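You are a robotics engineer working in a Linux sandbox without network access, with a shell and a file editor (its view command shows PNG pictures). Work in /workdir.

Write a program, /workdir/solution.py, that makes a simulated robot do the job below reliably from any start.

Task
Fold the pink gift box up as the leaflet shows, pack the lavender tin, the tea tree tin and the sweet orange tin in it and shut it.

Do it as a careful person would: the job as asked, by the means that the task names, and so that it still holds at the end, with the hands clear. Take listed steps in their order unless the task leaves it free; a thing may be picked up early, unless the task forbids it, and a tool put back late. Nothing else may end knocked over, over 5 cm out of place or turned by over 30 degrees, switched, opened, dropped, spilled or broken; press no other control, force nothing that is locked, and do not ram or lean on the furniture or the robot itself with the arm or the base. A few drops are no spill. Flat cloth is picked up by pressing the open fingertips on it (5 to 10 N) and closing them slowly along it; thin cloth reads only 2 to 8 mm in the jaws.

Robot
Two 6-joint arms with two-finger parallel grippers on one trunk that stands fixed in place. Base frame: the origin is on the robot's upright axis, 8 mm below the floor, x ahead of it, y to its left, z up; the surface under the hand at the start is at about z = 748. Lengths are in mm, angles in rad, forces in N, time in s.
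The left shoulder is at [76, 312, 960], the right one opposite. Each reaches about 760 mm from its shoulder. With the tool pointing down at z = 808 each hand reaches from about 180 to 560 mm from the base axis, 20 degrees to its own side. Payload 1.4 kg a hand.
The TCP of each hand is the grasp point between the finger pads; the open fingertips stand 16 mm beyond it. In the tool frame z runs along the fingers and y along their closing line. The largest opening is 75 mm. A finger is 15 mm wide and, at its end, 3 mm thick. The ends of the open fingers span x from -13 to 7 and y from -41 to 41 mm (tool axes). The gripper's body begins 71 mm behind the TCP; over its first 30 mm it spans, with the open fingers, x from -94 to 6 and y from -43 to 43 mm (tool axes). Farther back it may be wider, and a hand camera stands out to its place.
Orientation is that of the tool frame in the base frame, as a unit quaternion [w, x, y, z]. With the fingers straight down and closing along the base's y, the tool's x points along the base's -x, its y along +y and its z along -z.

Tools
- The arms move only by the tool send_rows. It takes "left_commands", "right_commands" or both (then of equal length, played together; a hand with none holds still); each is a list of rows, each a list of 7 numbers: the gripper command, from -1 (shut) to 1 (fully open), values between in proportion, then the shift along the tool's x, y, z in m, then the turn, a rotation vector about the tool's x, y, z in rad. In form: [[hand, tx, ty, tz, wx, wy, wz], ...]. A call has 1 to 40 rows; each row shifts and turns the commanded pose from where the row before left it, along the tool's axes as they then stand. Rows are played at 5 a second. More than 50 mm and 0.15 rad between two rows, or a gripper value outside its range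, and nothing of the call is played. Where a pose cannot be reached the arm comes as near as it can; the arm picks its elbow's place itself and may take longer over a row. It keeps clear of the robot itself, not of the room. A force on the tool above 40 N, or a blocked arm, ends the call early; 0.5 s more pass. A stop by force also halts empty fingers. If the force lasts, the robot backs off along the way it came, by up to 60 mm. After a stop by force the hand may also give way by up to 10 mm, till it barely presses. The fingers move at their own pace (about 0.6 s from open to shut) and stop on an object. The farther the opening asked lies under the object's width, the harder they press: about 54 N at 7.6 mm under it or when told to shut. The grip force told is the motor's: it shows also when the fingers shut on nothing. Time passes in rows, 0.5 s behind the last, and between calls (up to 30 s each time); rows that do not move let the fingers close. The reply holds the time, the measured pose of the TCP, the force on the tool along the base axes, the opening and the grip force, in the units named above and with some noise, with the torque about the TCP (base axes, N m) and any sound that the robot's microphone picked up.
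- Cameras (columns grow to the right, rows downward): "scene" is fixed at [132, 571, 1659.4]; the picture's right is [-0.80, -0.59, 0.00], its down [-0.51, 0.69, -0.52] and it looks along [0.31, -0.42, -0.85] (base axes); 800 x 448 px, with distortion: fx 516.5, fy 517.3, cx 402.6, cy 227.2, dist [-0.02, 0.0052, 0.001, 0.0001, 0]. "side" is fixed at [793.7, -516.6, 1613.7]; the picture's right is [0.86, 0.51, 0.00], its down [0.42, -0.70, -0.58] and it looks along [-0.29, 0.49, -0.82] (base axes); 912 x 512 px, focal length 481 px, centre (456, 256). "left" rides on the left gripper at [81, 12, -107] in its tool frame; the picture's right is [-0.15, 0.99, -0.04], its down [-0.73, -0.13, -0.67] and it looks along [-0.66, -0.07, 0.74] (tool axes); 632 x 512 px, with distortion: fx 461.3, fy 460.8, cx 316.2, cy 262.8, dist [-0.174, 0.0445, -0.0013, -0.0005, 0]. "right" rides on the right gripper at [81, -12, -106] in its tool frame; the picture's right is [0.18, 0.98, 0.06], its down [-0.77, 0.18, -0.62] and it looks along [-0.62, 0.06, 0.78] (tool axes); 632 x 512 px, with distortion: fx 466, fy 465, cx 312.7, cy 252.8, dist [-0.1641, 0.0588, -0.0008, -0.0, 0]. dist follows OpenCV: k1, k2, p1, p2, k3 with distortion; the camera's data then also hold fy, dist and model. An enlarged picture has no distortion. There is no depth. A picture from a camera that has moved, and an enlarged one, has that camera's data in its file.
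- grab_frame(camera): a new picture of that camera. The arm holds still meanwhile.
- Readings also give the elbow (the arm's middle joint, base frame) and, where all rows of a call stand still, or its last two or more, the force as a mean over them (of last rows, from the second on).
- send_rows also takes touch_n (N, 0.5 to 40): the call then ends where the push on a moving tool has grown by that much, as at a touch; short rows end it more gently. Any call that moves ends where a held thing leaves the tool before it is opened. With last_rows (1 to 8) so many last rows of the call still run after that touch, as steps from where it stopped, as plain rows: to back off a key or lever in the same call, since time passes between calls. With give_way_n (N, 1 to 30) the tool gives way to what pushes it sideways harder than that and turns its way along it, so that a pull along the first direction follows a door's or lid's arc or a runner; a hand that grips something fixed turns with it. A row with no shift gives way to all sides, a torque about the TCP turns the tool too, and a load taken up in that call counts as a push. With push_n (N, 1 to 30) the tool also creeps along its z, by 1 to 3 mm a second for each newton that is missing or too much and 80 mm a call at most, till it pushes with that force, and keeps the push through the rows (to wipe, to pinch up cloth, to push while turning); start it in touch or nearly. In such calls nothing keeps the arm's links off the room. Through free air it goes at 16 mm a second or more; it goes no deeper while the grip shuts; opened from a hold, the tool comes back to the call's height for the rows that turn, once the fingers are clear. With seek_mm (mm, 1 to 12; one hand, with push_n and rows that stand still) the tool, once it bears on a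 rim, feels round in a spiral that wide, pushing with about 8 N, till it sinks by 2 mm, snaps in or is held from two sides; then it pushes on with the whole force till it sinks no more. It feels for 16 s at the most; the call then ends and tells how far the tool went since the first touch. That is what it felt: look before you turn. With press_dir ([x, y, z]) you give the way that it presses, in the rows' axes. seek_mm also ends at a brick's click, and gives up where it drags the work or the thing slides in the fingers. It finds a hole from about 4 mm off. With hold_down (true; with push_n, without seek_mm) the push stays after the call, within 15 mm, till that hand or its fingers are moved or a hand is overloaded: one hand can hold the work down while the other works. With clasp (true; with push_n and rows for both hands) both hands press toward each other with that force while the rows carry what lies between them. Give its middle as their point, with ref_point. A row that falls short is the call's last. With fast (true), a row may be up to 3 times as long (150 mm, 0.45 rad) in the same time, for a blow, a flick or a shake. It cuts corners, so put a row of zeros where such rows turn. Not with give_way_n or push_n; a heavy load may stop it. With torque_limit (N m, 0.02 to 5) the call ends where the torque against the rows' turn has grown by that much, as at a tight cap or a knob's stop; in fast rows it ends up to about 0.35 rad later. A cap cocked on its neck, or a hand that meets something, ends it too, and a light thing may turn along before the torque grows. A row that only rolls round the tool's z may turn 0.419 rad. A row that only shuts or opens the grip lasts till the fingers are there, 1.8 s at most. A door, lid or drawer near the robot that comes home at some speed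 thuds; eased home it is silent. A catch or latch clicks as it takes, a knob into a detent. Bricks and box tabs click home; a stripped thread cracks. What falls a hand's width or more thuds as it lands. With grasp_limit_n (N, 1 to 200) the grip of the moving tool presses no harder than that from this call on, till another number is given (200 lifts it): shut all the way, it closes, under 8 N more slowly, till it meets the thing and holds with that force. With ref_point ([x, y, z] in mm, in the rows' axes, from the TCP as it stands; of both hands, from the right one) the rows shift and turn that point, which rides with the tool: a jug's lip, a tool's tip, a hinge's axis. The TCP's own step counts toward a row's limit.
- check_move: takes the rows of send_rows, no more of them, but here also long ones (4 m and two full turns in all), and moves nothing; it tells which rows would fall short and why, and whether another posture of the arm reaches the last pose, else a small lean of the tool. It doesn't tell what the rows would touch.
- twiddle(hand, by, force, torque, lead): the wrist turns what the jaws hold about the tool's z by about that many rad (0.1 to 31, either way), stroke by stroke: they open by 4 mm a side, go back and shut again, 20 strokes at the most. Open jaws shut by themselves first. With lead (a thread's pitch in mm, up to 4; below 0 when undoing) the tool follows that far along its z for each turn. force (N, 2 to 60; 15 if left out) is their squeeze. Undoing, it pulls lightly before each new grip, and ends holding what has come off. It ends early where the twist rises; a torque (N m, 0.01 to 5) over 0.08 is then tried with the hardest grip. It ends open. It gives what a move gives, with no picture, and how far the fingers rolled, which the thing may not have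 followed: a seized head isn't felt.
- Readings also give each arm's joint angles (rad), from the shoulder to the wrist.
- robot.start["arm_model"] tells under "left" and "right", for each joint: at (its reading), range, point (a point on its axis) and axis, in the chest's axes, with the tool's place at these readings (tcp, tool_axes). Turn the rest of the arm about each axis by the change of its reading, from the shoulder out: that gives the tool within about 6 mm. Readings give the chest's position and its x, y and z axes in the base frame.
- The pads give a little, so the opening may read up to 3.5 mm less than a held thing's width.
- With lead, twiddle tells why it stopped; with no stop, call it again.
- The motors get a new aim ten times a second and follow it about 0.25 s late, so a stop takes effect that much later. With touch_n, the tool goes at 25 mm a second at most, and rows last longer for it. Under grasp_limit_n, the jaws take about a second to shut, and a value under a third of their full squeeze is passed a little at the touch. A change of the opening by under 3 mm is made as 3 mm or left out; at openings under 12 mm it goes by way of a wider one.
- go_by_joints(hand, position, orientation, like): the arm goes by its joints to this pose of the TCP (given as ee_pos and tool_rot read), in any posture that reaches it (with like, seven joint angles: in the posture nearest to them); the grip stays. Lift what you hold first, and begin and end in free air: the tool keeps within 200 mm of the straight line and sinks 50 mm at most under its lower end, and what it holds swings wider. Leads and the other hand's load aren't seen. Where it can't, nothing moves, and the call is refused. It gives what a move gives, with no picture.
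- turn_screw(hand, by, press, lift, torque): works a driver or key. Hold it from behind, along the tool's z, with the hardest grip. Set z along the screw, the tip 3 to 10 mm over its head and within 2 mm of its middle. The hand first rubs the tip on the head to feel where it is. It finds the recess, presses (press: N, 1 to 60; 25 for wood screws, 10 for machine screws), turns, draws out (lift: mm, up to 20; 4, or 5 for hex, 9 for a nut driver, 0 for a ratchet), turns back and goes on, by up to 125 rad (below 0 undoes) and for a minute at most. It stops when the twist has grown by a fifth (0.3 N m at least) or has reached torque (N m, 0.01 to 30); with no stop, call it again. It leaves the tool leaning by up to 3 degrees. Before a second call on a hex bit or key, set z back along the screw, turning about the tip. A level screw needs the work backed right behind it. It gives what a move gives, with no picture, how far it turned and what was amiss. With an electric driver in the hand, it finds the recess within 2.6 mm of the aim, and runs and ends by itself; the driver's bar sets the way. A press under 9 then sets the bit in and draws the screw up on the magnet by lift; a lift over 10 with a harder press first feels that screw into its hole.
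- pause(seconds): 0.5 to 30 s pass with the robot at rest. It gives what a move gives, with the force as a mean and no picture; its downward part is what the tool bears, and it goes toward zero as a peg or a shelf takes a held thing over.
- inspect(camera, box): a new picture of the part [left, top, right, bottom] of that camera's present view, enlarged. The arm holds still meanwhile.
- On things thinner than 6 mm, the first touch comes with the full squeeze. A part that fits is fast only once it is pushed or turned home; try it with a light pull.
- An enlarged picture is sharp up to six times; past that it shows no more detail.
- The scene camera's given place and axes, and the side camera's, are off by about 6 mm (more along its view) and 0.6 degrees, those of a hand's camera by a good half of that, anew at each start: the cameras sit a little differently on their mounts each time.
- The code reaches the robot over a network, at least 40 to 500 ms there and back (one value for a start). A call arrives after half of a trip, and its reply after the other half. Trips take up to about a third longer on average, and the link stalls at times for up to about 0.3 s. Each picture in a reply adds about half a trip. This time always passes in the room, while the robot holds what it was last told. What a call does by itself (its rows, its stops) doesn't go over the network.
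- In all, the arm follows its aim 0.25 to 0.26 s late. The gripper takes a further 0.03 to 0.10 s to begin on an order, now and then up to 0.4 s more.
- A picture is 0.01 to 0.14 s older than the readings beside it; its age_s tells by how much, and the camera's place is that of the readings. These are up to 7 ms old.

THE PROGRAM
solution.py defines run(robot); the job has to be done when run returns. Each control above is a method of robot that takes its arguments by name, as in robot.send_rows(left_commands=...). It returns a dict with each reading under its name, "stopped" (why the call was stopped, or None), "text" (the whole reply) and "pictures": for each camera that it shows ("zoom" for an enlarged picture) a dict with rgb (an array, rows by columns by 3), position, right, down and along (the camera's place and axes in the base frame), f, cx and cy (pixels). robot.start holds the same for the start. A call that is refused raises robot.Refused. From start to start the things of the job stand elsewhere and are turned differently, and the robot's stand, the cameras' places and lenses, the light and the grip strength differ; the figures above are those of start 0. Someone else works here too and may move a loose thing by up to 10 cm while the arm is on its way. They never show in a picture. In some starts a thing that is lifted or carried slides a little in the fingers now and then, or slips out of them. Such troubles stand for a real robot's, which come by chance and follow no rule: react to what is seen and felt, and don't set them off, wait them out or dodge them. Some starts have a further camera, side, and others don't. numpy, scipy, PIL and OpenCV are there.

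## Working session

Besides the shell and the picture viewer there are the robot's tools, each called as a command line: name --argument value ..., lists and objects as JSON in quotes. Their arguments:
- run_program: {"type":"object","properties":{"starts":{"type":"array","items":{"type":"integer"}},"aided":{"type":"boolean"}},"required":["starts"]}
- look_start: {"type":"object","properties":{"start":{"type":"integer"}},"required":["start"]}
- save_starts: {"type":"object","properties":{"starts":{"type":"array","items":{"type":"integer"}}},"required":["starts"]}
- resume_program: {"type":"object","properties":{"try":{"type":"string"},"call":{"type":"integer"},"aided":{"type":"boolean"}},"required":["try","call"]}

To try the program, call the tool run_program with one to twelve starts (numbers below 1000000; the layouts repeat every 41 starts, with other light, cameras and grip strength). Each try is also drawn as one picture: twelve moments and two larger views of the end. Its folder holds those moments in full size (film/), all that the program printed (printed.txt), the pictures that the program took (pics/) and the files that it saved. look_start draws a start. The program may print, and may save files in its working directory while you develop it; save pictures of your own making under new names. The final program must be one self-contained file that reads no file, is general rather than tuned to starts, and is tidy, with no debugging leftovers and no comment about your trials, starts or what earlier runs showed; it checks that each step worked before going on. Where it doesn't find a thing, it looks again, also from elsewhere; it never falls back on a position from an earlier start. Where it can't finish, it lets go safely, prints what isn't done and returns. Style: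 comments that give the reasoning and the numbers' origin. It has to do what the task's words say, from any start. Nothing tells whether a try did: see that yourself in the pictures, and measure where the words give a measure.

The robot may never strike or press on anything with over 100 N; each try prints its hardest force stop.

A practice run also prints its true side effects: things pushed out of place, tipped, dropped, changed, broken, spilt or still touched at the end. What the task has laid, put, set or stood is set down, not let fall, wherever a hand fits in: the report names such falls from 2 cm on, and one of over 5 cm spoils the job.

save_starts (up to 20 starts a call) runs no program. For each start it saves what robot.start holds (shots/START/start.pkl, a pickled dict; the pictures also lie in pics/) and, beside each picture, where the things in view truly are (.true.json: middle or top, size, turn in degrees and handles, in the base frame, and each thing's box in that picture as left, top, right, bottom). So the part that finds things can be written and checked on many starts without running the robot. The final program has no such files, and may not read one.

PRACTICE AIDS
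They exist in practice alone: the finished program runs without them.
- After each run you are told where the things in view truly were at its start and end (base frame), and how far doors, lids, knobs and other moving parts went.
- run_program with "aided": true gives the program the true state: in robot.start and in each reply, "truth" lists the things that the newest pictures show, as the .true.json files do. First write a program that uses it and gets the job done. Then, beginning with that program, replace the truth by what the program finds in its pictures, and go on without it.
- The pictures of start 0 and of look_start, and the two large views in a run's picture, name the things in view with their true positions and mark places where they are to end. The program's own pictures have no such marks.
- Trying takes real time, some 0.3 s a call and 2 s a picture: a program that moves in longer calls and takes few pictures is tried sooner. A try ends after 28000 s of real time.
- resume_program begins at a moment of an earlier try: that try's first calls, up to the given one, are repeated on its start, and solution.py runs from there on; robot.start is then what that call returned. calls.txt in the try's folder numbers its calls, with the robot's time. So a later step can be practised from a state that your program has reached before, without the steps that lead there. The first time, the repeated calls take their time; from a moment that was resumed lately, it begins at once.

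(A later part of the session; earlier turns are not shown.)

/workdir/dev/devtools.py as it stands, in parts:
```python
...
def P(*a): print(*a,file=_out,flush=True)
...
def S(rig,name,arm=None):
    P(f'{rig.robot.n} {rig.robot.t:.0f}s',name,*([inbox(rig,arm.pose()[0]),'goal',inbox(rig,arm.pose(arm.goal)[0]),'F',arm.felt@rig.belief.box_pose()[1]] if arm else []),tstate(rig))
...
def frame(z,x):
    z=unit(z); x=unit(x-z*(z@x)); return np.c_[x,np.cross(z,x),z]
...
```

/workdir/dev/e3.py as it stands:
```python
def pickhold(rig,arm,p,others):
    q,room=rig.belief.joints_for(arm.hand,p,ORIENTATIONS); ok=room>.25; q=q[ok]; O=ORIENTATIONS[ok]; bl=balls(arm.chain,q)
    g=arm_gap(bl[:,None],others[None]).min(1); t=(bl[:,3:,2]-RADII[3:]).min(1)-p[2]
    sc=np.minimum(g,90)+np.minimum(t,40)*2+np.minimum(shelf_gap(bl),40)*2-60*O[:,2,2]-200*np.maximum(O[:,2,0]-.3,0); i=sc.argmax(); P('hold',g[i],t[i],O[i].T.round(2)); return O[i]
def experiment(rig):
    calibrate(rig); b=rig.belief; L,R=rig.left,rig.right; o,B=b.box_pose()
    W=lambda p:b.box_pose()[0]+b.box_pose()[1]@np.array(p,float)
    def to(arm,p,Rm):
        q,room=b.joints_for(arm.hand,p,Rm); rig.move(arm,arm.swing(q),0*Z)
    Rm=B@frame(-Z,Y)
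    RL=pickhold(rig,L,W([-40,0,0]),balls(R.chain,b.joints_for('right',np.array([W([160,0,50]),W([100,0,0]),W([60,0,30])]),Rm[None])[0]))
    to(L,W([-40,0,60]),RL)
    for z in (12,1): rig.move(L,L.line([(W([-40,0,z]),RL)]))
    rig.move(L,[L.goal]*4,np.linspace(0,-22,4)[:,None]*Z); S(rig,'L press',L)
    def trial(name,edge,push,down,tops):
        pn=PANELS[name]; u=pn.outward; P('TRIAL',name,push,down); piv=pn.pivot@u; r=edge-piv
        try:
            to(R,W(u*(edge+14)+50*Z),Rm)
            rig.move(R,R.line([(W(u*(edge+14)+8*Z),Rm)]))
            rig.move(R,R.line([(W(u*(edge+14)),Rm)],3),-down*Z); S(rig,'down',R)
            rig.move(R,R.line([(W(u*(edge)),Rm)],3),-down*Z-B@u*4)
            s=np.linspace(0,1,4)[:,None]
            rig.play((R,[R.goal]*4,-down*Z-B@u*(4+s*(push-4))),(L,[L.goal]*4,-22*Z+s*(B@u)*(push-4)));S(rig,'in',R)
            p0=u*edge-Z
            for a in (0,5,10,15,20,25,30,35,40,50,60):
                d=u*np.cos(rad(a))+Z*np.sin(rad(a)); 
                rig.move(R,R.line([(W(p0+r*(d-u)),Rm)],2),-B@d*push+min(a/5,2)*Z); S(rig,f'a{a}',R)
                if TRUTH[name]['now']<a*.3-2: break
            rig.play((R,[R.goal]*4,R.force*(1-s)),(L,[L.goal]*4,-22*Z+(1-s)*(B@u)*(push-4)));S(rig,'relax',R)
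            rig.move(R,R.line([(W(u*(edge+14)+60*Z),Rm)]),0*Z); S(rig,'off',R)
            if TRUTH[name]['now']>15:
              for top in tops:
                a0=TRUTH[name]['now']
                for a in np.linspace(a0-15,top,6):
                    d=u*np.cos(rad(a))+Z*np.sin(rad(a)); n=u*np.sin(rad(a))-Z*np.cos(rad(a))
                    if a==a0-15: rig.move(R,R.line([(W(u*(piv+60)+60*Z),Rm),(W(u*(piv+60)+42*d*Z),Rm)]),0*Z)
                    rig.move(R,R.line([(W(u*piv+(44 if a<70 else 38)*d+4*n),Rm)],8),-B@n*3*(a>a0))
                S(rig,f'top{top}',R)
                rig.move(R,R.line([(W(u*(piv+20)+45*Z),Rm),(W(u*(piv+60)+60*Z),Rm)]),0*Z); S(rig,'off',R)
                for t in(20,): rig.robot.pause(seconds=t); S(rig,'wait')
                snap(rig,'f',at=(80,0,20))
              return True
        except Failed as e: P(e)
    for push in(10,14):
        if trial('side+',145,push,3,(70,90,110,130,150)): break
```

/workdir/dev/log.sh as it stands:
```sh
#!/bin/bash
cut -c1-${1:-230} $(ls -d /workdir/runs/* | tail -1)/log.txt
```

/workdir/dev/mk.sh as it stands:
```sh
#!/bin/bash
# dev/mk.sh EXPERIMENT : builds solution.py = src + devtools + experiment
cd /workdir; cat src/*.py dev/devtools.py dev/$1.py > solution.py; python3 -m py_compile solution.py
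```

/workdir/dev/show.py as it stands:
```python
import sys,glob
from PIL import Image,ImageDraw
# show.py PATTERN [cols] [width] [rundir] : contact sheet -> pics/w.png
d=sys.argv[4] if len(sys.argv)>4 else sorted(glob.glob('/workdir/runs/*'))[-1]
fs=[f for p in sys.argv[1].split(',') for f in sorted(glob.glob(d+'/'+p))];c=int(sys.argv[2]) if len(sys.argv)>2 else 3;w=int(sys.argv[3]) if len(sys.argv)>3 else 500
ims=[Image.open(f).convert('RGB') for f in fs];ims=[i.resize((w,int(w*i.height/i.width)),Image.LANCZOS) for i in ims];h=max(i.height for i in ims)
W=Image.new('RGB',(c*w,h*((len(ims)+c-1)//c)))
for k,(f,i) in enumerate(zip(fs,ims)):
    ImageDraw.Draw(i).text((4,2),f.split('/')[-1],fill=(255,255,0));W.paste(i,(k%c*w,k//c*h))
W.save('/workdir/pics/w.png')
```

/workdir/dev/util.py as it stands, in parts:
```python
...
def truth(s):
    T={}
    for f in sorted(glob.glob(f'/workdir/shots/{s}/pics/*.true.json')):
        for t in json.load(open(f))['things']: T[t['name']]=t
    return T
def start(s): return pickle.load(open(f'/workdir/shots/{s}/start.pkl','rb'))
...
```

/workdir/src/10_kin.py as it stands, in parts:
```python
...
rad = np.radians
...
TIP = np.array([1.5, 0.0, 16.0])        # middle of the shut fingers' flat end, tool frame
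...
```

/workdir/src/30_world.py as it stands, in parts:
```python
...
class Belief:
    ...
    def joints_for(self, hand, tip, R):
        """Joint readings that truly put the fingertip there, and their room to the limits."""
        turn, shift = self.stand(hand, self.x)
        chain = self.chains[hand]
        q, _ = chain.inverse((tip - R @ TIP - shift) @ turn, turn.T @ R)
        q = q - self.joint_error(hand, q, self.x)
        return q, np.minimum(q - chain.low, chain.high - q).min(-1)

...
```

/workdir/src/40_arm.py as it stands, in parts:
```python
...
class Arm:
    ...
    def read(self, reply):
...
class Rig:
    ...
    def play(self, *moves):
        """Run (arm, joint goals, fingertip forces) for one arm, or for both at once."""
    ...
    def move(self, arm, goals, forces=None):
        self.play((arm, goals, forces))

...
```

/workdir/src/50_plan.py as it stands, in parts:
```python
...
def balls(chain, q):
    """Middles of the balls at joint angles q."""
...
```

run_program --starts '[8]' --aided true

```text
start 8: the program ran to its end; ended at 51 s after 34 calls; force stops 0; side effects: gift box is still touched; picture: runs/020_start8/film.png
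truly, at the start (base frame, mm): pink gift box middle [405.0, -35.0, 744.0], turned 163.0 degrees; lavender tin middle [367.0, 343.0, 756.0], turned 120.0 degrees; pink gift box inside top [405.0, -37.0, 745.0], turned 163.0 degrees; tea tree tin middle [438.0, 311.0, 756.0], turned 38.0 degrees; sweet orange tin middle [294.0, 413.0, 756.0], turned -165.0 degrees; pink gift box right side middle [290.0, 0.0, 744.0], turned to 0.0 degrees (shut 90.0, open 0.0); pink gift box right front ear middle [316.0, 84.0, 744.0], turned to -0.0 degrees (shut 90.0, open 0.0); pink gift box right back ear middle [265.0, -81.0, 744.0], turned to 0.0 degrees (shut 90.0, open 0.0); tin tray middle [385.0, 348.0, 748.0], turned -132.0 degrees; pink gift box front wall middle [431.0, 47.0, 744.0], turned to -0.0 degrees (shut 90.0, open 0.0); pink gift box wall top middle [439.0, 73.0, 744.0], turned to -0.0 degrees (shut 90.0, open 0.0); pink gift box back wall middle [380.0, -117.0, 744.0], turned to -0.0 degrees (shut 90.0, open 0.0); pink gift box inner wall middle [447.0, 98.0, 744.0], turned to -0.0 degrees (shut 90.0, open 0.0); pink gift box right lid wing middle [251.0, -164.0, 744.0], turned to 0.0 degrees (shut 90.0, open 0.0); pink gift box lid middle [356.0, -194.0, 744.0], turned to -0.0 degrees (shut 90.0, open 0.0); pink gift box left side middle [520.0, -71.0, 744.0], turned to 0.0 degrees (shut 90.0, open 0.0)
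truly, at the end (base frame, mm): pink gift box middle [405.0, -36.0, 744.0], turned 163.0 degrees; lavender tin middle [367.0, 343.0, 756.0], turned 120.0 degrees; pink gift box inside top [405.0, -37.0, 745.0], turned 163.0 degrees; tea tree tin middle [438.0, 311.0, 756.0], turned 38.0 degrees; sweet orange tin middle [294.0, 413.0, 756.0], turned -165.0 degrees; pink gift box left side middle [520.0, -71.0, 744.0], turned to 0.0 degrees (shut 90.0, open 0.0); pink gift box front wall middle [431.0, 46.0, 744.0], turned to 0.0 degrees (shut 90.0, open 0.0); pink gift box back wall middle [380.0, -117.0, 744.0], turned to 0.0 degrees (shut 90.0, open 0.0); pink gift box wall top middle [439.0, 73.0, 744.0], turned to -0.0 degrees (shut 90.0, open 0.0); pink gift box left front ear middle [546.0, 12.0, 744.0], turned to 0.0 degrees (shut 90.0, open 0.0); pink gift box left back ear middle [495.0, -153.0, 744.0], turned to 0.0 degrees (shut 90.0, open 0.0); pink gift box inner wall middle [447.0, 98.0, 744.0], turned to -0.0 degrees (shut 90.0, open 0.0); pink gift box right side middle [290.0, 0.0, 744.0], turned to 0.0 degrees (shut 90.0, open 0.0); pink gift box right front ear middle [316.0, 84.0, 744.0], turned to 0.0 degrees (shut 90.0, open 0.0); pink gift box lid middle [356.0, -194.0, 744.0], turned to -0.0 degrees (shut 90.0, open 0.0); pink gift box right back ear middle [265.0, -81.0, 744.0], turned to 0.0 degrees (shut 90.0, open 0.0)
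truly, parts that move: pink gift box right side turns from 90 (shut) to 0 (open) degrees: 0 at the start, 0 to 0 on the way, 0 at the end; pink gift box right front ear turns from 90 (shut) to 0 (open) degrees: -0 at the start, -0 to -0 on the way, 0 at the end; pink gift box right back ear turns from 90 (shut) to 0 (open) degrees: 0 at the start, 0 to 0 on the way, 0 at the end; pink gift box front wall turns from 90 (shut) to 0 (open) degrees: -0 at the start, -0 to -0 on the way, 0 at the end; pink gift box wall top turns from 90 (shut) to 0 (open) degrees: -0 at the start, -0 to -0 on the way, -0 at the end; pink gift box back wall turns from 90 (shut) to 0 (open) degrees: -0 at the start, -0 to -0 on the way, 0 at the end; pink gift box inner wall turns from 90 (shut) to 0 (open) degrees: -0 at the start, -0 to -0 on the way, -0 at the end; pink gift box right lid wing turns from 90 (shut) to 0 (open) degrees: 0 at the start, 0 to 0 on the way, 0 at the end
```

```bash
cd /workdir && dev/log.sh | tail -n +9
```

```text
hold -14.963340194792899 43.8829789163176 [[-0.5 -0.8  0.3]
 [-0.9  0.5 -0. ]
 [-0.1 -0.3 -0.9]]
32 50s L press [-38.5  -5.5   2.1] goal [-40.1   0.    1. ] F [ 2.6 -2.  25.4] box[405, -36, 744] 163 t0 
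TRIAL side+ 10 3
right hand would fall short: row 15, 16, 17, 18, 19, 20 (row 15: the arm would meet the other arm; short by 19.0 mm and 0.052 rad; no clear posture reaches the last pose from here; it does with the tool turned by [0.471, 0.244, -0
TRIAL side+ 14 3
right hand would fall short: row 15, 16, 17, 18, 19, 20 (row 15: the arm would meet the other arm; short by 19.0 mm and 0.052 rad; no clear posture reaches the last pose from here; it does with the tool turned by [0.471, 0.244, -0
```

```bash
cd /workdir && python3 - <<'E'
s=open('/workdir/dev/e3.py').read()
import re
s=re.sub(r"RL=pickhold.*","RL=B@frame([-.1,.5,-.85],X)",s).replace("W([-40,0,","W([10,-68,")
s=s.replace("    def trial(","    W0=W; W=lambda p:W0(p+np.array([0,-10,0]))\n    def trial(")
s=s.replace("              for top in tops:","              Rm2=B@frame([-.25,-.25,-.9],Y)\n              for top in tops:")
a,b=s.split("for top in tops:"); s=a+"for top in tops:"+b.replace(",Rm)",",Rm2)")
open('/workdir/dev/e3.py','w').write(s)
E
dev/mk.sh e3
```

```text
(no output)
```

run_program --starts '[8]' --aided true

```text
start 8: the program ran to its end; ended at 61 s after 46 calls; force stops 0; side effects: gift box front is still touched; gift box right side is still touched; picture: runs/021_start8/film.png
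truly, at the start (base frame, mm): pink gift box middle [405.0, -35.0, 744.0], turned 163.0 degrees; lavender tin middle [367.0, 343.0, 756.0], turned 120.0 degrees; pink gift box inside top [405.0, -37.0, 745.0], turned 163.0 degrees; tea tree tin middle [438.0, 311.0, 756.0], turned 38.0 degrees; sweet orange tin middle [294.0, 413.0, 756.0], turned -165.0 degrees; pink gift box right side middle [290.0, 0.0, 744.0], turned to 0.0 degrees (shut 90.0, open 0.0); pink gift box right front ear middle [316.0, 84.0, 744.0], turned to -0.0 degrees (shut 90.0, open 0.0); pink gift box right back ear middle [265.0, -81.0, 744.0], turned to 0.0 degrees (shut 90.0, open 0.0); tin tray middle [385.0, 348.0, 748.0], turned -132.0 degrees; pink gift box front wall middle [431.0, 47.0, 744.0], turned to -0.0 degrees (shut 90.0, open 0.0); pink gift box wall top middle [439.0, 73.0, 744.0], turned to -0.0 degrees (shut 90.0, open 0.0); pink gift box back wall middle [380.0, -117.0, 744.0], turned to -0.0 degrees (shut 90.0, open 0.0); pink gift box inner wall middle [447.0, 98.0, 744.0], turned to -0.0 degrees (shut 90.0, open 0.0); pink gift box right lid wing middle [251.0, -164.0, 744.0], turned to 0.0 degrees (shut 90.0, open 0.0); pink gift box lid middle [356.0, -194.0, 744.0], turned to -0.0 degrees (shut 90.0, open 0.0); pink gift box left side middle [520.0, -71.0, 744.0], turned to 0.0 degrees (shut 90.0, open 0.0)
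truly, at the end (base frame, mm): pink gift box middle [405.0, -35.0, 744.0], turned 163.0 degrees; lavender tin middle [367.0, 343.0, 756.0], turned 120.0 degrees; pink gift box inside top [405.0, -37.0, 745.0], turned 163.0 degrees; tea tree tin middle [438.0, 311.0, 756.0], turned 38.0 degrees; sweet orange tin middle [294.0, 413.0, 756.0], turned -165.0 degrees; pink gift box front wall middle [431.0, 46.0, 744.0], turned to 0.0 degrees (shut 90.0, open 0.0); pink gift box right side middle [290.0, 0.0, 744.0], turned to 0.2 degrees (shut 90.0, open 0.0); pink gift box wall top middle [439.0, 73.0, 744.0], turned to 0.0 degrees (shut 90.0, open 0.0); pink gift box inner wall middle [447.0, 98.0, 744.0], turned to 0.0 degrees (shut 90.0, open 0.0); pink gift box right front ear middle [316.0, 84.0, 744.0], turned to 0.0 degrees (shut 90.0, open 0.0); pink gift box right back ear middle [265.0, -81.0, 744.0], turned to -0.0 degrees (shut 90.0, open 0.0); pink gift box left front ear middle [546.0, 12.0, 744.0], turned to 0.0 degrees (shut 90.0, open 0.0); pink gift box left side middle [521.0, -71.0, 744.0], turned to 0.0 degrees (shut 90.0, open 0.0); pink gift box back wall middle [380.0, -117.0, 744.0], turned to -0.0 degrees (shut 90.0, open 0.0); pink gift box right lid wing middle [251.0, -164.0, 744.0], turned to -0.0 degrees (shut 90.0, open 0.0); pink gift box left back ear middle [495.0, -153.0, 744.0], turned to -0.0 degrees (shut 90.0, open 0.0)
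truly, parts that move: pink gift box right side turns from 90 (shut) to 0 (open) degrees: 0 at the start, 0 to 0.2 on the way, 0.2 at the end; pink gift box right front ear turns from 90 (shut) to 0 (open) degrees: -0 at the start, -0 to -0 on the way, 0 at the end; pink gift box right back ear turns from 90 (shut) to 0 (open) degrees: 0 at the start, 0 to 0 on the way, -0 at the end; pink gift box front wall turns from 90 (shut) to 0 (open) degrees: -0 at the start, -0 to -0 on the way, 0 at the end; pink gift box wall top turns from 90 (shut) to 0 (open) degrees: -0 at the start, -0 to -0 on the way, 0 at the end; pink gift box back wall turns from 90 (shut) to 0 (open) degrees: -0 at the start, -0 to -0 on the way, -0 at the end; pink gift box inner wall turns from 90 (shut) to 0 (open) degrees: -0 at the start, -0 to -0 on the way, 0 at the end; pink gift box right lid wing turns from 90 (shut) to 0 (open) degrees: 0 at the start, 0 to 0 on the way, -0 at the end
```

```bash
cd /workdir && dev/log.sh | tail -n +9
```

```text
32 50s L press [ 10.6 -72.1  -0.3] goal [  9.9 -68.    1. ] F [-1.3 -2.5 25.1] box[405, -35, 744] 163 t0 
TRIAL side+ 10 3
38 57s down [159.3  -9.1  -1.4] goal [159. -10.  -0.] F [0.5 2.2 2.7] box[405, -35, 744] 163 t0 
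42 60s in [141.9 -10.8  -1.4] goal [145. -10.  -0.] F [10.1  2.7  3.4] box[405, -35, 744] 163 t0 
44 61s a0 [141.6 -10.9  -0.6] goal [145. -10.  -1.] F [ 9.5  1.9 -0.3] box[405, -35, 744] 163 t0 
right hand would fall short: row 2 (row 2: the arm would meet the other arm; short by 4.0 mm and 0.0 rad; no clear posture reaches the last pose from here; it does with the tool turned by [-0.087, -0.244, -0.017] rad about the bas
TRIAL side+ 14 3
right hand would fall short: row 4, 5 (row 4: the arm would meet the other arm; short by 13.0 mm and 0.0 rad; no clear posture reaches the last pose from here; it does with the tool turned by [-0.087, -0.244, 0.0] rad about the ba
```

```bash
cd /workdir && cat dev/util.py && python3 - <<'E'
import sys; sys.path.insert(0,'dev')
from util import *
for s in range(20):
    t=truth(s); b=t['pink gift box']; print(s,b['centre'],b['yaw']%360,'tray',t['tin tray']['centre'][:2] if 'tin tray' in t else '',t['tin tray']['yaw'] if 'tin tray' in t else '',[k for k in t if 'pink' not in k and 'tin' not in k])
E
```

```text
import json,glob,pickle,numpy as np,cv2
from PIL import Image
def load_pic(path):
    d=json.load(open(path.replace('.png','.json')))
    d['rgb']=np.array(Image.open(path).convert('RGB'))
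    return d
def project(p,X):
    X=np.asarray(X,float)
    R=np.array([p['right'],p['down'],p['along']],float)
    c=(X-np.array(p['position']))@R.T
    x=c[...,0]/c[...,2]; y=c[...,1]/c[...,2]
    if 'dist' in p:
        k1,k2,p1,p2,k3=p['dist']; r2=x*x+y*y; g=1+k1*r2+k2*r2*r2+k3*r2**3
        x,y=x*g+2*p1*x*y+p2*(r2+2*x*x), y*g+p1*(r2+2*y*y)+2*p2*x*y
    return np.stack([p['f']*x+p['cx'],p.get('fy',p['f'])*y+p['cy']],-1)
def truth(s):
    T={}
    for f in sorted(glob.glob(f'/workdir/shots/{s}/pics/*.true.json')):
        for t in json.load(open(f))['things']: T[t['name']]=t
    return T
def start(s): return pickle.load(open(f'/workdir/shots/{s}/start.pkl','rb'))
def Rz(a): return np.array([[np.cos(a),-np.sin(a),0],[np.sin(a),np.cos(a),0],[0,0,1]])
def rectify(p,c,yaw,xr,yr,sc):
    xs=np.arange(xr[0],xr[1],1/sc); ys=np.arange(yr[1],yr[0],-1/sc)
    G=np.stack(list(np.meshgrid(xs,ys))+[np.zeros((len(ys),len(xs)))],-1)
    uv=project(p,G@Rz(yaw).T+c).astype(np.float32)-0.5
    return cv2.remap(p['rgb'],uv[...,0],uv[...,1],cv2.INTER_CUBIC)
0 [417.0, -132.0, 750.0] 223.0 tray   []
1 [349.0, -151.0, 734.0] 174.0 tray [441.0, 192.0] -123.0 []
2 [484.0, -207.0, 747.0] 144.0 tray [441.0, 146.0] 125.0 []
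3 [377.0, -166.0, 751.0] 171.0 tray [370.0, 193.0] -16.0 []
4 [441.0, 113.0, 746.0] 205.0 tray [417.0, 399.0] -63.0 []
5 [435.0, -111.0, 746.0] 159.0 tray   []
6 [455.0, -95.0, 746.0] 168.0 tray [451.0, 269.0] 129.0 []
7 [390.0, -213.0, 739.0] 180.0 tray [421.0, 112.0] -135.0 []
8 [405.0, -35.0, 744.0] 163.0 tray [385.0, 348.0] -132.0 []
9 [321.0, -173.0, 736.0] 148.0 tray [401.0, 87.0] -102.0 []
10 [368.0, -157.0, 736.0] 180.0 tray   []
11 [414.0, -34.0, 733.0] 201.0 tray   []
12 [459.0, -233.0, 751.0] 139.0 tray   []
13 [339.0, -30.0, 749.0] 175.0 tray [355.0, 331.0] 7.0 []
14 [466.0, -81.0, 748.0] 174.0 tray [447.0, 236.0] -128.0 []
15 [422.0, -240.0, 737.0] 169.0 tray   []
16 [432.0, -145.0, 736.0] 189.0 tray [485.0, 201.0] -50.0 []
17 [326.0, -320.0, 746.0] 171.0 tray [357.0, 8.0] -14.0 []
18 [495.0, -85.0, 742.0] 205.0 tray [436.0, 301.0] -164.0 ['box leaflet']
19 [456.0, -67.0, 736.0] 181.0 tray [509.0, 306.0] 30.0 []
```

```bash
cd /workdir && python3 - <<'E'
s=open('/workdir/dev/e3.py').read()
s=s.replace("RL=B@frame([-.1,.5,-.85],X)","RL=pickhold(rig,L,W([-70,-30,0]),balls(R.chain,b.joints_for('right',np.array([W([160,0,50]),W([120,0,0]),W([90,0,30])]),Rm[None])[0]))").replace("W([10,-68,","W([-70,-30,").replace("[-.25,-.25,-.9]","[-.5,0,-.85]")
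open('/workdir/dev/e3.py','w').write(s)
E
dev/mk.sh e3
```

```text
(no output)
```

run_program --starts '[0]' --aided true

```text
start 0: the program ran to its end; ended at 88 s after 78 calls; force stops 0; side effects: gift box is still touched; picture: runs/022_start0/film.png
truly, at the start (base frame, mm): pink gift box middle [417.0, -132.0, 750.0], turned -137.0 degrees; lavender tin middle [503.0, 106.0, 762.0], turned -173.0 degrees; pink gift box inside top [418.0, -133.0, 751.0], turned -137.0 degrees; tea tree tin middle [528.0, 195.0, 762.0], turned -112.0 degrees; sweet orange tin middle [489.0, 283.0, 762.0], turned -107.0 degrees; pink gift box right front ear middle [269.0, -150.0, 750.0], turned to -0.0 degrees (shut 90.0, open 0.0); pink gift box front wall middle [358.0, -69.0, 750.0], turned to -0.0 degrees (shut 90.0, open 0.0); pink gift box wall top middle [340.0, -49.0, 750.0], turned to -0.0 degrees (shut 90.0, open 0.0); pink gift box right side middle [328.0, -214.0, 750.0], turned to 0.0 degrees (shut 90.0, open 0.0); pink gift box inner wall middle [321.0, -30.0, 750.0], turned to -0.0 degrees (shut 90.0, open 0.0); pink gift box right back ear middle [387.0, -276.0, 750.0], turned to 0.0 degrees (shut 90.0, open 0.0); pink gift box back wall middle [475.0, -195.0, 750.0], turned to -0.0 degrees (shut 90.0, open 0.0); pink gift box left front ear middle [445.0, 14.0, 750.0], turned to -0.0 degrees (shut 90.0, open 0.0); pink gift box left side middle [505.0, -50.0, 750.0], turned to 0.0 degrees (shut 90.0, open 0.0); pink gift box left back ear middle [563.0, -112.0, 750.0], turned to 0.0 degrees (shut 90.0, open 0.0); pink gift box right lid wing middle [452.0, -330.0, 750.0], turned to 0.0 degrees (shut 90.0, open 0.0)
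truly, at the end (base frame, mm): pink gift box middle [417.0, -132.0, 750.0], turned -137.0 degrees; lavender tin middle [503.0, 106.0, 762.0], turned -173.0 degrees; pink gift box inside top [419.0, -133.0, 751.0], turned -137.0 degrees; tea tree tin middle [528.0, 195.0, 762.0], turned -112.0 degrees; sweet orange tin middle [489.0, 283.0, 762.0], turned -107.0 degrees; pink gift box left side middle [506.0, -49.0, 750.0], turned to 0.0 degrees (shut 90.0, open 0.0); pink gift box left front ear middle [446.0, 14.0, 750.0], turned to 0.0 degrees (shut 90.0, open 0.0); pink gift box right side middle [329.0, -214.0, 750.0], turned to 0.1 degrees (shut 90.0, open 0.0); pink gift box front wall middle [359.0, -69.0, 750.0], turned to 0.0 degrees (shut 90.0, open 0.0); pink gift box right front ear middle [270.0, -150.0, 750.0], turned to 0.0 degrees (shut 90.0, open 0.0); pink gift box wall top middle [340.0, -49.0, 750.0], turned to -0.0 degrees (shut 90.0, open 0.0); pink gift box left back ear middle [564.0, -112.0, 750.0], turned to 0.0 degrees (shut 90.0, open 0.0); pink gift box inner wall middle [322.0, -30.0, 750.0], turned to -0.0 degrees (shut 90.0, open 0.0); pink gift box right back ear middle [388.0, -276.0, 750.0], turned to 0.0 degrees (shut 90.0, open 0.0); pink gift box back wall middle [476.0, -194.0, 750.0], turned to 0.0 degrees (shut 90.0, open 0.0); pink gift box right lid wing middle [453.0, -330.0, 750.0], turned to -0.0 degrees (shut 90.0, open 0.0)
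truly, parts that move: pink gift box right front ear turns from 90 (shut) to 0 (open) degrees: -0 at the start, -0 to -0 on the way, 0 at the end; pink gift box front wall turns from 90 (shut) to 0 (open) degrees: -0 at the start, -0 to -0 on the way, 0 at the end; pink gift box wall top turns from 90 (shut) to 0 (open) degrees: -0 at the start, -0 to -0 on the way, -0 at the end; pink gift box right side turns from 90 (shut) to 0 (open) degrees: 0 at the start, 0 to 9.7 on the way, 0.1 at the end; pink gift box inner wall turns from 90 (shut) to 0 (open) degrees: -0 at the start, -0 to -0 on the way, -0 at the end; pink gift box right back ear turns from 90 (shut) to 0 (open) degrees: 0 at the start, 0 to 0 on the way, 0 at the end; pink gift box back wall turns from 90 (shut) to 0 (open) degrees: -0 at the start, -0 to -0 on the way, 0 at the end; pink gift box left front ear turns from 90 (shut) to 0 (open) degrees: -0 at the start, -0 to -0 on the way, 0 at the end
```

```bash
cd /workdir && dev/log.sh | tail -n +9
```

```text
hold 103.52407735765127 55.70632349703442 [[-1.   0.2 -0.1]
 [ 0.2  0.8 -0.5]
 [-0.1 -0.5 -0.9]]
32 51s L press [-70.8 -32.7  -1.3] goal [-70. -30.   1.] F [ 0.2 -2.2 24. ] box[417, -132, 750] -137 t0 
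TRIAL side+ 10 3
38 60s down [168.2 -14.7  -1.5] goal [159.2 -10.   -0. ] F [ 2.3 -2.2  7.2] box[417, -132, 750] -137 t0 
42 63s in [143.6 -10.5   0.1] goal [145.2 -10.   -0. ] F [12.7 -0.   6.4] box[417, -132, 750] -137 t0 
44 64s a0 [143.3 -10.1   0.4] goal [145.2 -10.   -1. ] F [13.1  1.   3.5] box[417, -132, 750] -137 t0 
46 65s a5 [142.9 -10.1   2.2] goal [145.  -10.    3.2] F [ 9.6  0.1 -2.4] box[417, -132, 750] -137 t0 
48 67s a10 [142.3 -10.1   5.9] goal [144.4 -10.    7.4] F [ 9.6  1.3 -2.1] box[417, -132, 750] -137 t0 side+=5
50 68s a15 [141.8 -10.3   9.6] goal [143.5 -10.   11.5] F [10.2  1.7 -2.6] box[417, -132, 750] -137 t0 side+=10
52 69s a20 [61.7 -1.4 40.2] goal [142.2 -10.   15.6] F [-0.2  0.9 -1.4] box[417, -132, 750] -137 t0 
54 71s relax [132.8 -12.7  21.5] goal [142.2 -10.   15.6] F [ 0.2  0.4 -0.8] box[417, -132, 750] -137 t0 
56 73s off [154.7 -13.7  62.1] goal [159.2 -10.   60. ] F [-0.9  0.3 -1.9] box[417, -132, 750] -137 t0 
TRIAL side+ 14 3
62 76s down [166.3 -15.7  -1.1] goal [159.2 -10.   -0. ] F [ 1.3 -0.8  5.7] box[417, -132, 750] -137 t0 
66 80s in [141.7 -11.4   1.2] goal [145.2 -10.   -0. ] F [16.4  0.9  3.5] box[418, -132, 750] -137 t0 
68 81s a0 [141.4 -10.8   1.4] goal [145.2 -10.   -1. ] F [15.9 -0.4  3.7] box[418, -132, 750] -137 t0 
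70 82s a5 [141.1 -10.7   2.6] goal [145.  -10.    3.2] F [14.   0.9 -1.2] box[418, -132, 750] -137 t0 
72 83s a10 [140.9 -10.7   5.8] goal [144.4 -10.    7.4] F [12.8  0.4 -2.2] box[418, -132, 750] -137 t0 side+=4
74 85s a15 [26.7  0.7 54.5] goal [143.5 -10.   11.5] F [-1.2  0.6 -0.4] box[418, -132, 750] -137 t0 
76 87s relax [130.9 -10.4  17.1] goal [143.5 -10.   11.5] F [-0.9  0.5  0.2] box[417, -132, 750] -137 t0 
78 88s off [158.  -13.1  59. ] goal [159.2 -10.   60. ] F [ 0.4 -1.6 -1.5] box[417, -132, 750] -137 t0 
```

```bash
cd /workdir && cat >> dev/devtools.py <<'E'
def tipsnap(rig,arm,name,w=60):
    pos,ax=arm.mount; pic=rig.robot.start['pictures'][arm.hand]; c=(TIP-pos)@ax; u=c[:2]/c[2]*pic['f']+[pic['cx'],pic['cy']]
    r=rig.robot.inspect(camera=arm.hand,box=[int(u[0]-w),int(u[1]-w*.8),int(u[0]+w),int(u[1]+w*.8)])
    Image.fromarray(r['pictures']['zoom']['rgb']).save(f't{rig.robot.n:03d}_{name}.png')
E
python3 - <<'E'
s=open('/workdir/dev/e3.py').read()
s=s.replace("for push in(10,14)","for push in(4,2)").replace("for a in (0,5,10,15,20,25,30,35,40,50,60)","for a in (0,4,8,11,14,17,20,25,30,35,40,50,60)").replace("min(a/5,2)*Z); S(rig,f'a{a}',R)","min(a/10,1)*Z); S(rig,f'a{a}',R); tipsnap(rig,R,f'a{a}')").replace("S(rig,'in',R)","S(rig,'in',R); tipsnap(rig,R,'in')")
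open('/workdir/dev/e3.py','w').write(s)
E
dev/mk.sh e3
```

```text
(no output)
```

run_program --starts '[0]' --aided true

```text
start 0: the program ran to its end; ended at 89 s after 86 calls; force stops 0; side effects: gift box is still touched; picture: runs/023_start0/film.png
truly, at the start (base frame, mm): pink gift box middle [417.0, -132.0, 750.0], turned -137.0 degrees; lavender tin middle [503.0, 106.0, 762.0], turned -173.0 degrees; pink gift box inside top [418.0, -133.0, 751.0], turned -137.0 degrees; tea tree tin middle [528.0, 195.0, 762.0], turned -112.0 degrees; sweet orange tin middle [489.0, 283.0, 762.0], turned -107.0 degrees; pink gift box right front ear middle [269.0, -150.0, 750.0], turned to -0.0 degrees (shut 90.0, open 0.0); pink gift box front wall middle [358.0, -69.0, 750.0], turned to -0.0 degrees (shut 90.0, open 0.0); pink gift box wall top middle [340.0, -49.0, 750.0], turned to -0.0 degrees (shut 90.0, open 0.0); pink gift box right side middle [328.0, -214.0, 750.0], turned to 0.0 degrees (shut 90.0, open 0.0); pink gift box inner wall middle [321.0, -30.0, 750.0], turned to -0.0 degrees (shut 90.0, open 0.0); pink gift box right back ear middle [387.0, -276.0, 750.0], turned to 0.0 degrees (shut 90.0, open 0.0); pink gift box back wall middle [475.0, -195.0, 750.0], turned to -0.0 degrees (shut 90.0, open 0.0); pink gift box left front ear middle [445.0, 14.0, 750.0], turned to -0.0 degrees (shut 90.0, open 0.0); pink gift box left side middle [505.0, -50.0, 750.0], turned to 0.0 degrees (shut 90.0, open 0.0); pink gift box left back ear middle [563.0, -112.0, 750.0], turned to 0.0 degrees (shut 90.0, open 0.0); pink gift box right lid wing middle [452.0, -330.0, 750.0], turned to 0.0 degrees (shut 90.0, open 0.0)
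truly, at the end (base frame, mm): pink gift box middle [418.0, -132.0, 750.0], turned -137.0 degrees; lavender tin middle [503.0, 106.0, 762.0], turned -173.0 degrees; pink gift box inside top [419.0, -133.0, 751.0], turned -137.0 degrees; tea tree tin middle [528.0, 195.0, 762.0], turned -112.0 degrees; sweet orange tin middle [489.0, 283.0, 762.0], turned -107.0 degrees; pink gift box left side middle [506.0, -49.0, 750.0], turned to 0.0 degrees (shut 90.0, open 0.0); pink gift box left front ear middle [446.0, 15.0, 750.0], turned to 0.0 degrees (shut 90.0, open 0.0); pink gift box right side middle [330.0, -214.0, 750.0], turned to 0.7 degrees (shut 90.0, open 0.0); pink gift box front wall middle [359.0, -69.0, 750.0], turned to 0.0 degrees (shut 90.0, open 0.0); pink gift box wall top middle [340.0, -49.0, 750.0], turned to -0.0 degrees (shut 90.0, open 0.0); pink gift box right front ear middle [270.0, -150.0, 750.0], turned to 0.0 degrees (shut 90.0, open 0.0); pink gift box inner wall middle [322.0, -30.0, 750.0], turned to -0.0 degrees (shut 90.0, open 0.0); pink gift box left back ear middle [564.0, -111.0, 750.0], turned to 0.0 degrees (shut 90.0, open 0.0); pink gift box right back ear middle [388.0, -276.0, 750.0], turned to 0.0 degrees (shut 90.0, open 0.0); pink gift box back wall middle [476.0, -194.0, 750.0], turned to 0.0 degrees (shut 90.0, open 0.0); pink gift box right lid wing middle [453.0, -330.0, 750.0], turned to -0.0 degrees (shut 90.0, open 0.0)
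truly, parts that move: pink gift box right front ear turns from 90 (shut) to 0 (open) degrees: -0 at the start, -0 to -0 on the way, 0 at the end; pink gift box front wall turns from 90 (shut) to 0 (open) degrees: -0 at the start, -0 to -0 on the way, 0 at the end; pink gift box wall top turns from 90 (shut) to 0 (open) degrees: -0 at the start, -0 to -0 on the way, -0 at the end; pink gift box right side turns from 90 (shut) to 0 (open) degrees: 0 at the start, 0 to 5.4 on the way, 0.7 at the end; pink gift box inner wall turns from 90 (shut) to 0 (open) degrees: -0 at the start, -0 to -0 on the way, -0 at the end; pink gift box right back ear turns from 90 (shut) to 0 (open) degrees: 0 at the start, 0 to 0 on the way, 0 at the end; pink gift box back wall turns from 90 (shut) to 0 (open) degrees: -0 at the start, -0 to -0 on the way, 0 at the end; pink gift box left front ear turns from 90 (shut) to 0 (open) degrees: -0 at the start, -0 to -0 on the way, 0 at the end
```

```bash
cd /workdir && dev/log.sh | tail -n +12;  python3 dev/show.py 't*.png' 4 380
```

```text
32 51s L press [-71.2 -36.2  -2.2] goal [-70. -30.   1.] F [-1.3  2.3 24.2] box[417, -132, 750] -137 t0 
TRIAL side+ 4 3
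38 60s down [168.5 -15.2  -1.4] goal [159.2 -10.   -0. ] F [ 2.3 -1.   8.9] box[417, -132, 750] -137 t0 
42 63s in [145.2 -12.5  -0.2] goal [145.2 -10.   -0. ] F [5.1 0.4 2.9] box[417, -132, 750] -137 t0 
45 64s a0 [144.9 -12.    0.1] goal [145.2 -10.   -1. ] F [6.4 0.4 2.3] box[417, -132, 750] -137 t0 
48 66s a4 [144.5 -11.9   2.2] goal [145.  -10.    2.4] F [ 3.4 -0.3 -2. ] box[417, -132, 750] -137 t0 side+=1
51 67s a8 [144.5 -12.    4.8] goal [144.7 -10.    5.7] F [ 3.3  1.3 -2.2] box[417, -132, 750] -137 t0 side+=5
54 69s a11 [111.3  -6.   17. ] goal [144.3 -10.    8.2] F [-0.9  1.  -1.2] box[417, -132, 750] -137 t0 side+=1
57 71s relax [136.2 -12.   12.6] goal [144.3 -10.    8.2] F [0.2 0.6 0.2] box[417, -132, 750] -137 t0 side+=1
59 72s off [158.5 -14.   61.2] goal [159.2 -10.   60. ] F [ 0.6 -0.3 -2.8] box[417, -132, 750] -137 t0 side+=1
TRIAL side+ 2 3
65 76s down [167.  -15.3  -1.3] goal [159.2 -10.   -0. ] F [ 1.8 -3.3  7.8] box[417, -132, 750] -137 t0 side+=1
69 80s in [145.4 -13.8  -0.3] goal [145.2 -10.   -0. ] F [2.5 0.8 2.2] box[418, -132, 750] -137 t0 
72 81s a0 [145.3 -13.2  -0.2] goal [145.2 -10.   -1. ] F [1.1 1.  4.7] box[418, -132, 750] -137 t0 
75 82s a4 [144.9 -12.9   2.5] goal [145.  -10.    2.4] F [ 2.1 -0.1 -1.7] box[418, -132, 750] -137 t0 side+=2
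78 84s a8 [144.7 -12.8   5.2] goal [144.7 -10.    5.7] F [ 2.9  0.5 -3.6] box[418, -132, 750] -137 t0 side+=5
81 86s a11 [128.   -8.5  13.7] goal [144.3 -10.    8.2] F [-1.3 -0.3 -1.7] box[418, -132, 750] -137 t0 side+=1
84 88s relax [134.4 -11.   12.7] goal [144.3 -10.    8.2] F [-0.6  0.3 -0.7] box[418, -132, 750] -137 t0 side+=1
86 89s off [160.6 -12.5  60.9] goal [159.2 -10.   60. ] F [-0.7 -1.  -1.3] box[418, -132, 750] -137 t0 side+=1
```

View /workdir/pics/w.png

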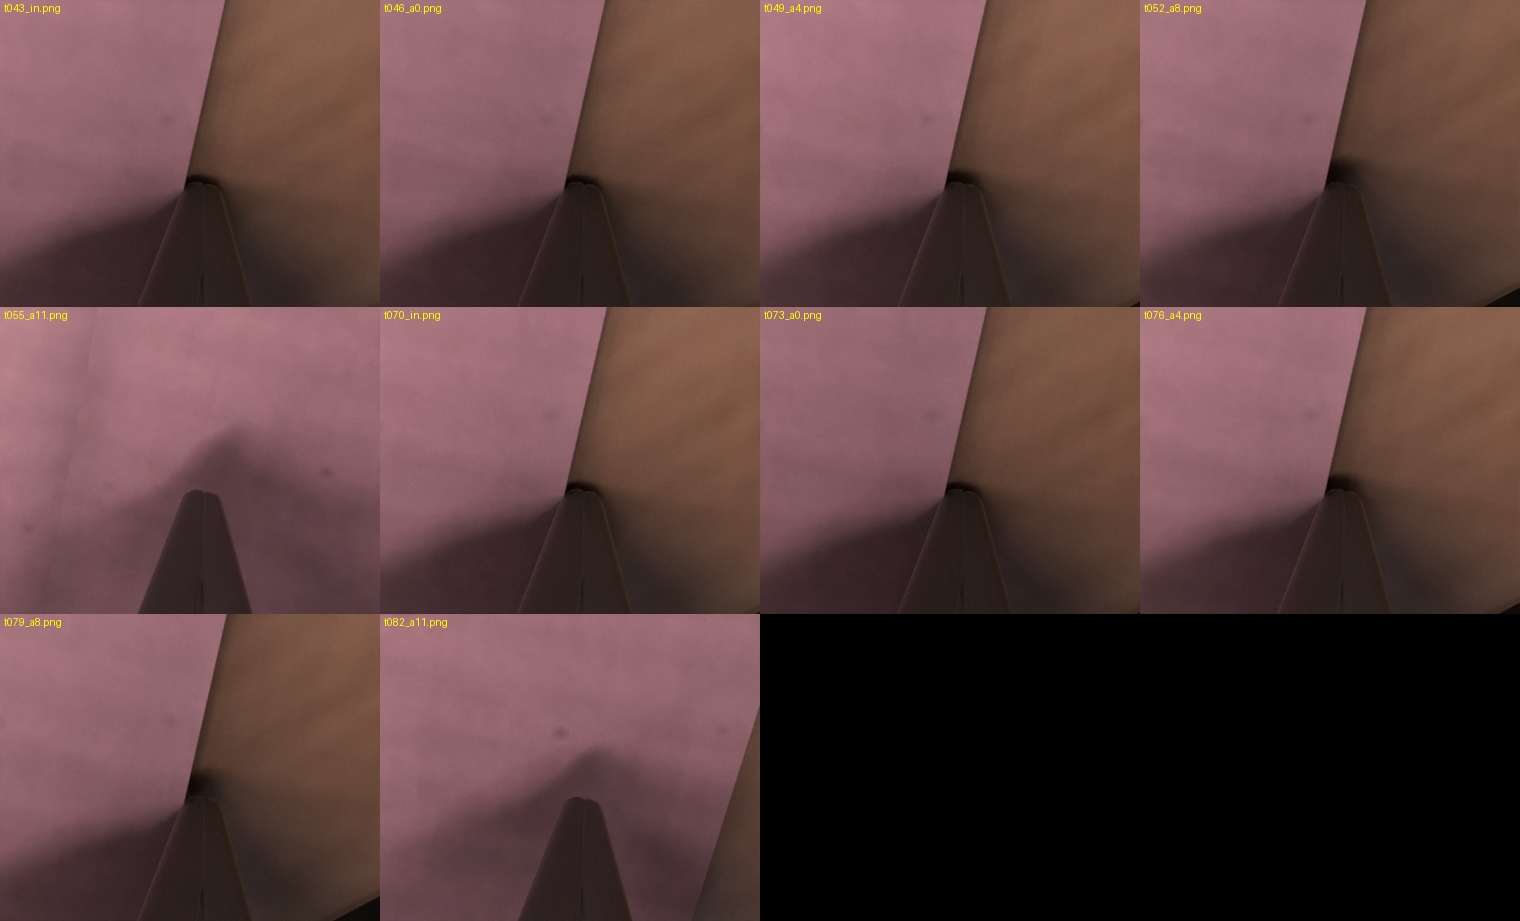

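```bash
cd /workdir && python3 - <<'E'
s=open('/workdir/dev/e3.py').read()
a=s.index("            for a in (0,4,8"); e=s.index("            rig.play((R,[R.goal]*4,R.force")
s=s[:a]+"""            A=rad(np.arange(0,61,speed))[:,None]; d=u*np.cos(A)+Z*np.sin(A); n=Z*np.cos(A)-u*np.sin(A)
            rig.move(R,b.joints_for('right',np.array([W(p) for p in p0+r*(d-u)]),Rm[None])[0],(-d*push+n*np.minimum(A*6,1.5))@B.T); S(rig,'lifted',R); tipsnap(rig,R,'lifted')
"""+s[e:]
s=s.replace("for push in(4,2)","for push,speed in((4,10),(7,10),(7,20),(10,15))").replace("; tipsnap(rig,R,'in')","")
s+="""
    push=6; u=Y; edge=262.7; Rm=B@frame(-Z,X)
    try:
        if b.joints_for('right',W(u*(edge+14)+60*X),Rm)[1]<.05: Rm=B@frame(-Z-.3*X,X)
        to(R,W(u*(edge+14)+50*Z+60*X),Rm)
    except Failed as e: P(e)
"""*0
open('/workdir/dev/e3.py','w').write(s)
E
dev/mk.sh e3
```

```text
(no output)
```

run_program --starts '[0]' --aided true

```text
start 0: the program ran to its end; ended at 105 s after 100 calls; force stops 0; side effects: gift box is still touched; picture: runs/024_start0/film.png
truly, at the start (base frame, mm): pink gift box middle [417.0, -132.0, 750.0], turned -137.0 degrees; lavender tin middle [503.0, 106.0, 762.0], turned -173.0 degrees; pink gift box inside top [418.0, -133.0, 751.0], turned -137.0 degrees; tea tree tin middle [528.0, 195.0, 762.0], turned -112.0 degrees; sweet orange tin middle [489.0, 283.0, 762.0], turned -107.0 degrees; pink gift box right front ear middle [269.0, -150.0, 750.0], turned to -0.0 degrees (shut 90.0, open 0.0); pink gift box front wall middle [358.0, -69.0, 750.0], turned to -0.0 degrees (shut 90.0, open 0.0); pink gift box wall top middle [340.0, -49.0, 750.0], turned to -0.0 degrees (shut 90.0, open 0.0); pink gift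 box right side middle [328.0, -214.0, 750.0], turned to 0.0 degrees (shut 90.0, open 0.0); pink gift box inner wall middle [321.0, -30.0, 750.0], turned to -0.0 degrees (shut 90.0, open 0.0); pink gift box right back ear middle [387.0, -276.0, 750.0], turned to 0.0 degrees (shut 90.0, open 0.0); pink gift box back wall middle [475.0, -195.0, 750.0], turned to -0.0 degrees (shut 90.0, open 0.0); pink gift box left front ear middle [445.0, 14.0, 750.0], turned to -0.0 degrees (shut 90.0, open 0.0); pink gift box left side middle [505.0, -50.0, 750.0], turned to 0.0 degrees (shut 90.0, open 0.0); pink gift box left back ear middle [563.0, -112.0, 750.0], turned to 0.0 degrees (shut 90.0, open 0.0); pink gift box right lid wing middle [452.0, -330.0, 750.0], turned to 0.0 degrees (shut 90.0, open 0.0)
truly, at the end (base frame, mm): pink gift box middle [418.0, -132.0, 750.0], turned -137.0 degrees; lavender tin middle [503.0, 106.0, 762.0], turned -173.0 degrees; pink gift box inside top [419.0, -133.0, 751.0], turned -137.0 degrees; tea tree tin middle [528.0, 195.0, 762.0], turned -112.0 degrees; sweet orange tin middle [489.0, 283.0, 762.0], turned -107.0 degrees; pink gift box left side middle [506.0, -49.0, 750.0], turned to 0.0 degrees (shut 90.0, open 0.0); pink gift box left front ear middle [446.0, 15.0, 750.0], turned to 0.0 degrees (shut 90.0, open 0.0); pink gift box right side middle [330.0, -214.0, 750.0], turned to 0.9 degrees (shut 90.0, open 0.0); pink gift box front wall middle [359.0, -69.0, 750.0], turned to 0.0 degrees (shut 90.0, open 0.0); pink gift box right front ear middle [270.0, -150.0, 750.0], turned to 0.0 degrees (shut 90.0, open 0.0); pink gift box wall top middle [340.0, -49.0, 750.0], turned to -0.0 degrees (shut 90.0, open 0.0); pink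 gift box left back ear middle [564.0, -111.0, 750.0], turned to 0.0 degrees (shut 90.0, open 0.0); pink gift box inner wall middle [322.0, -30.0, 750.0], turned to -0.0 degrees (shut 90.0, open 0.0); pink gift box right back ear middle [388.0, -276.0, 750.0], turned to 0.0 degrees (shut 90.0, open 0.0); pink gift box back wall middle [477.0, -194.0, 750.0], turned to 0.0 degrees (shut 90.0, open 0.0); pink gift box right lid wing middle [454.0, -330.0, 750.0], turned to 0.0 degrees (shut 90.0, open 0.0)
truly, parts that move: pink gift box right front ear turns from 90 (shut) to 0 (open) degrees: -0 at the start, -0 to -0 on the way, 0 at the end; pink gift box front wall turns from 90 (shut) to 0 (open) degrees: -0 at the start, -0 to -0 on the way, 0 at the end; pink gift box wall top turns from 90 (shut) to 0 (open) degrees: -0 at the start, -0 to -0 on the way, -0 at the end; pink gift box right side turns from 90 (shut) to 0 (open) degrees: 0 at the start, 0 to 0.9 on the way, 0.9 at the end; pink gift box inner wall turns from 90 (shut) to 0 (open) degrees: -0 at the start, -0 to -0 on the way, -0 at the end; pink gift box right back ear turns from 90 (shut) to 0 (open) degrees: 0 at the start, 0 to 0 on the way, 0 at the end; pink gift box back wall turns from 90 (shut) to 0 (open) degrees: -0 at the start, -0 to -0 on the way, 0 at the end; pink gift box left front ear turns from 90 (shut) to 0 (open) degrees: -0 at the start, -0 to -0 on the way, 0 at the end
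```

```bash
cd /workdir && dev/log.sh | tail -n +12
```

```text
32 51s L press [-71.3 -35.7  -3.2] goal [-70. -30.   1.] F [-1.7  2.4 23.7] box[417, -132, 750] -137 t0 
TRIAL side+ 4 3
38 60s down [168.4 -15.3  -1.2] goal [159.2 -10.   -0. ] F [ 1.8 -1.3  6.4] box[417, -132, 750] -137 t0 
42 63s in [145.2 -12.5  -0.1] goal [145.2 -10.   -0. ] F [3.9 0.9 4.5] box[417, -132, 750] -137 t0 
44 65s lifted [ 97.9 -13.4  41.7] goal [120.9 -10.   41. ] F [ 1.8 -0.6 -0.2] box[417, -132, 750] -137 t0 
47 67s relax [118.  -15.4  40.5] goal [120.9 -10.   41. ] F [-0.5  1.3 -0.2] box[417, -132, 750] -137 t0 
49 68s off [160.6 -14.8  60.3] goal [159.2 -10.   60. ] F [-2.6  0.5 -0.5] box[417, -132, 750] -137 t0 
TRIAL side+ 7 3
55 72s down [166.8 -15.4  -1.4] goal [159.2 -10.   -0. ] F [ 0.3 -1.5  6.3] box[417, -132, 750] -137 t0 
59 76s in [143.6 -11.6   0.5] goal [145.2 -10.   -0. ] F [ 9.4 -0.8  5. ] box[417, -132, 750] -137 t0 
61 78s lifted [ 88.6 -12.7  41.7] goal [120.9 -10.   41. ] F [2.2 0.4 1.5] box[417, -132, 750] -137 t0 side+=1
64 80s relax [117.  -13.   40.7] goal [120.9 -10.   41. ] F [-1.4  0.4 -0.4] box[417, -132, 750] -137 t0 side+=1
66 81s off [160.2 -13.7  59.5] goal [159.2 -10.   60. ] F [-3.1 -1.  -0.7] box[417, -132, 750] -137 t0 side+=1
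TRIAL side+ 7 3
72 85s down [167.3 -15.   -1.3] goal [159.2 -10.   -0. ] F [ 0.8 -2.   6.3] box[417, -132, 750] -137 t0 side+=1
76 88s in [143.6 -12.4   0.5] goal [145.2 -10.   -0. ] F [ 8.8 -1.4  4.7] box[418, -132, 750] -137 t0 
78 90s lifted [ 90.2 -12.7  41.2] goal [120.9 -10.   41. ] F [ 1.3 -0.2  0. ] box[418, -132, 750] -137 t0 side+=1
81 92s relax [118.4 -13.9  39.9] goal [120.9 -10.   41. ] F [-0.3  1.3  0.6] box[418, -132, 750] -137 t0 side+=1
83 93s off [159.2 -13.3  60.4] goal [159.2 -10.   60. ] F [-2.9 -0.3  0.5] box[418, -132, 750] -137 t0 side+=1
TRIAL side+ 10 3
89 97s down [167.9 -15.6  -1.3] goal [159.2 -10.   -0. ] F [ 1.6 -0.9  7.1] box[418, -132, 750] -137 t0 side+=1
93 100s in [142.4 -11.5   0.8] goal [145.2 -10.   -0. ] F [12.3 -0.2  3.7] box[418, -132, 750] -137 t0 
95 102s lifted [ 81.5 -16.7  40. ] goal [120.9 -10.   41. ] F [4.4 0.4 0.1] box[418, -132, 750] -137 t0 side+=1
98 104s relax [115.1 -14.2  38.8] goal [120.9 -10.   41. ] F [-0.1  0.1  0.6] box[418, -132, 750] -137 t0 side+=1
100 105s off [158.2 -13.9  60.3] goal [159.2 -10.   60. ] F [-4.3 -1.  -1.2] box[418, -132, 750] -137 t0 side+=1
```

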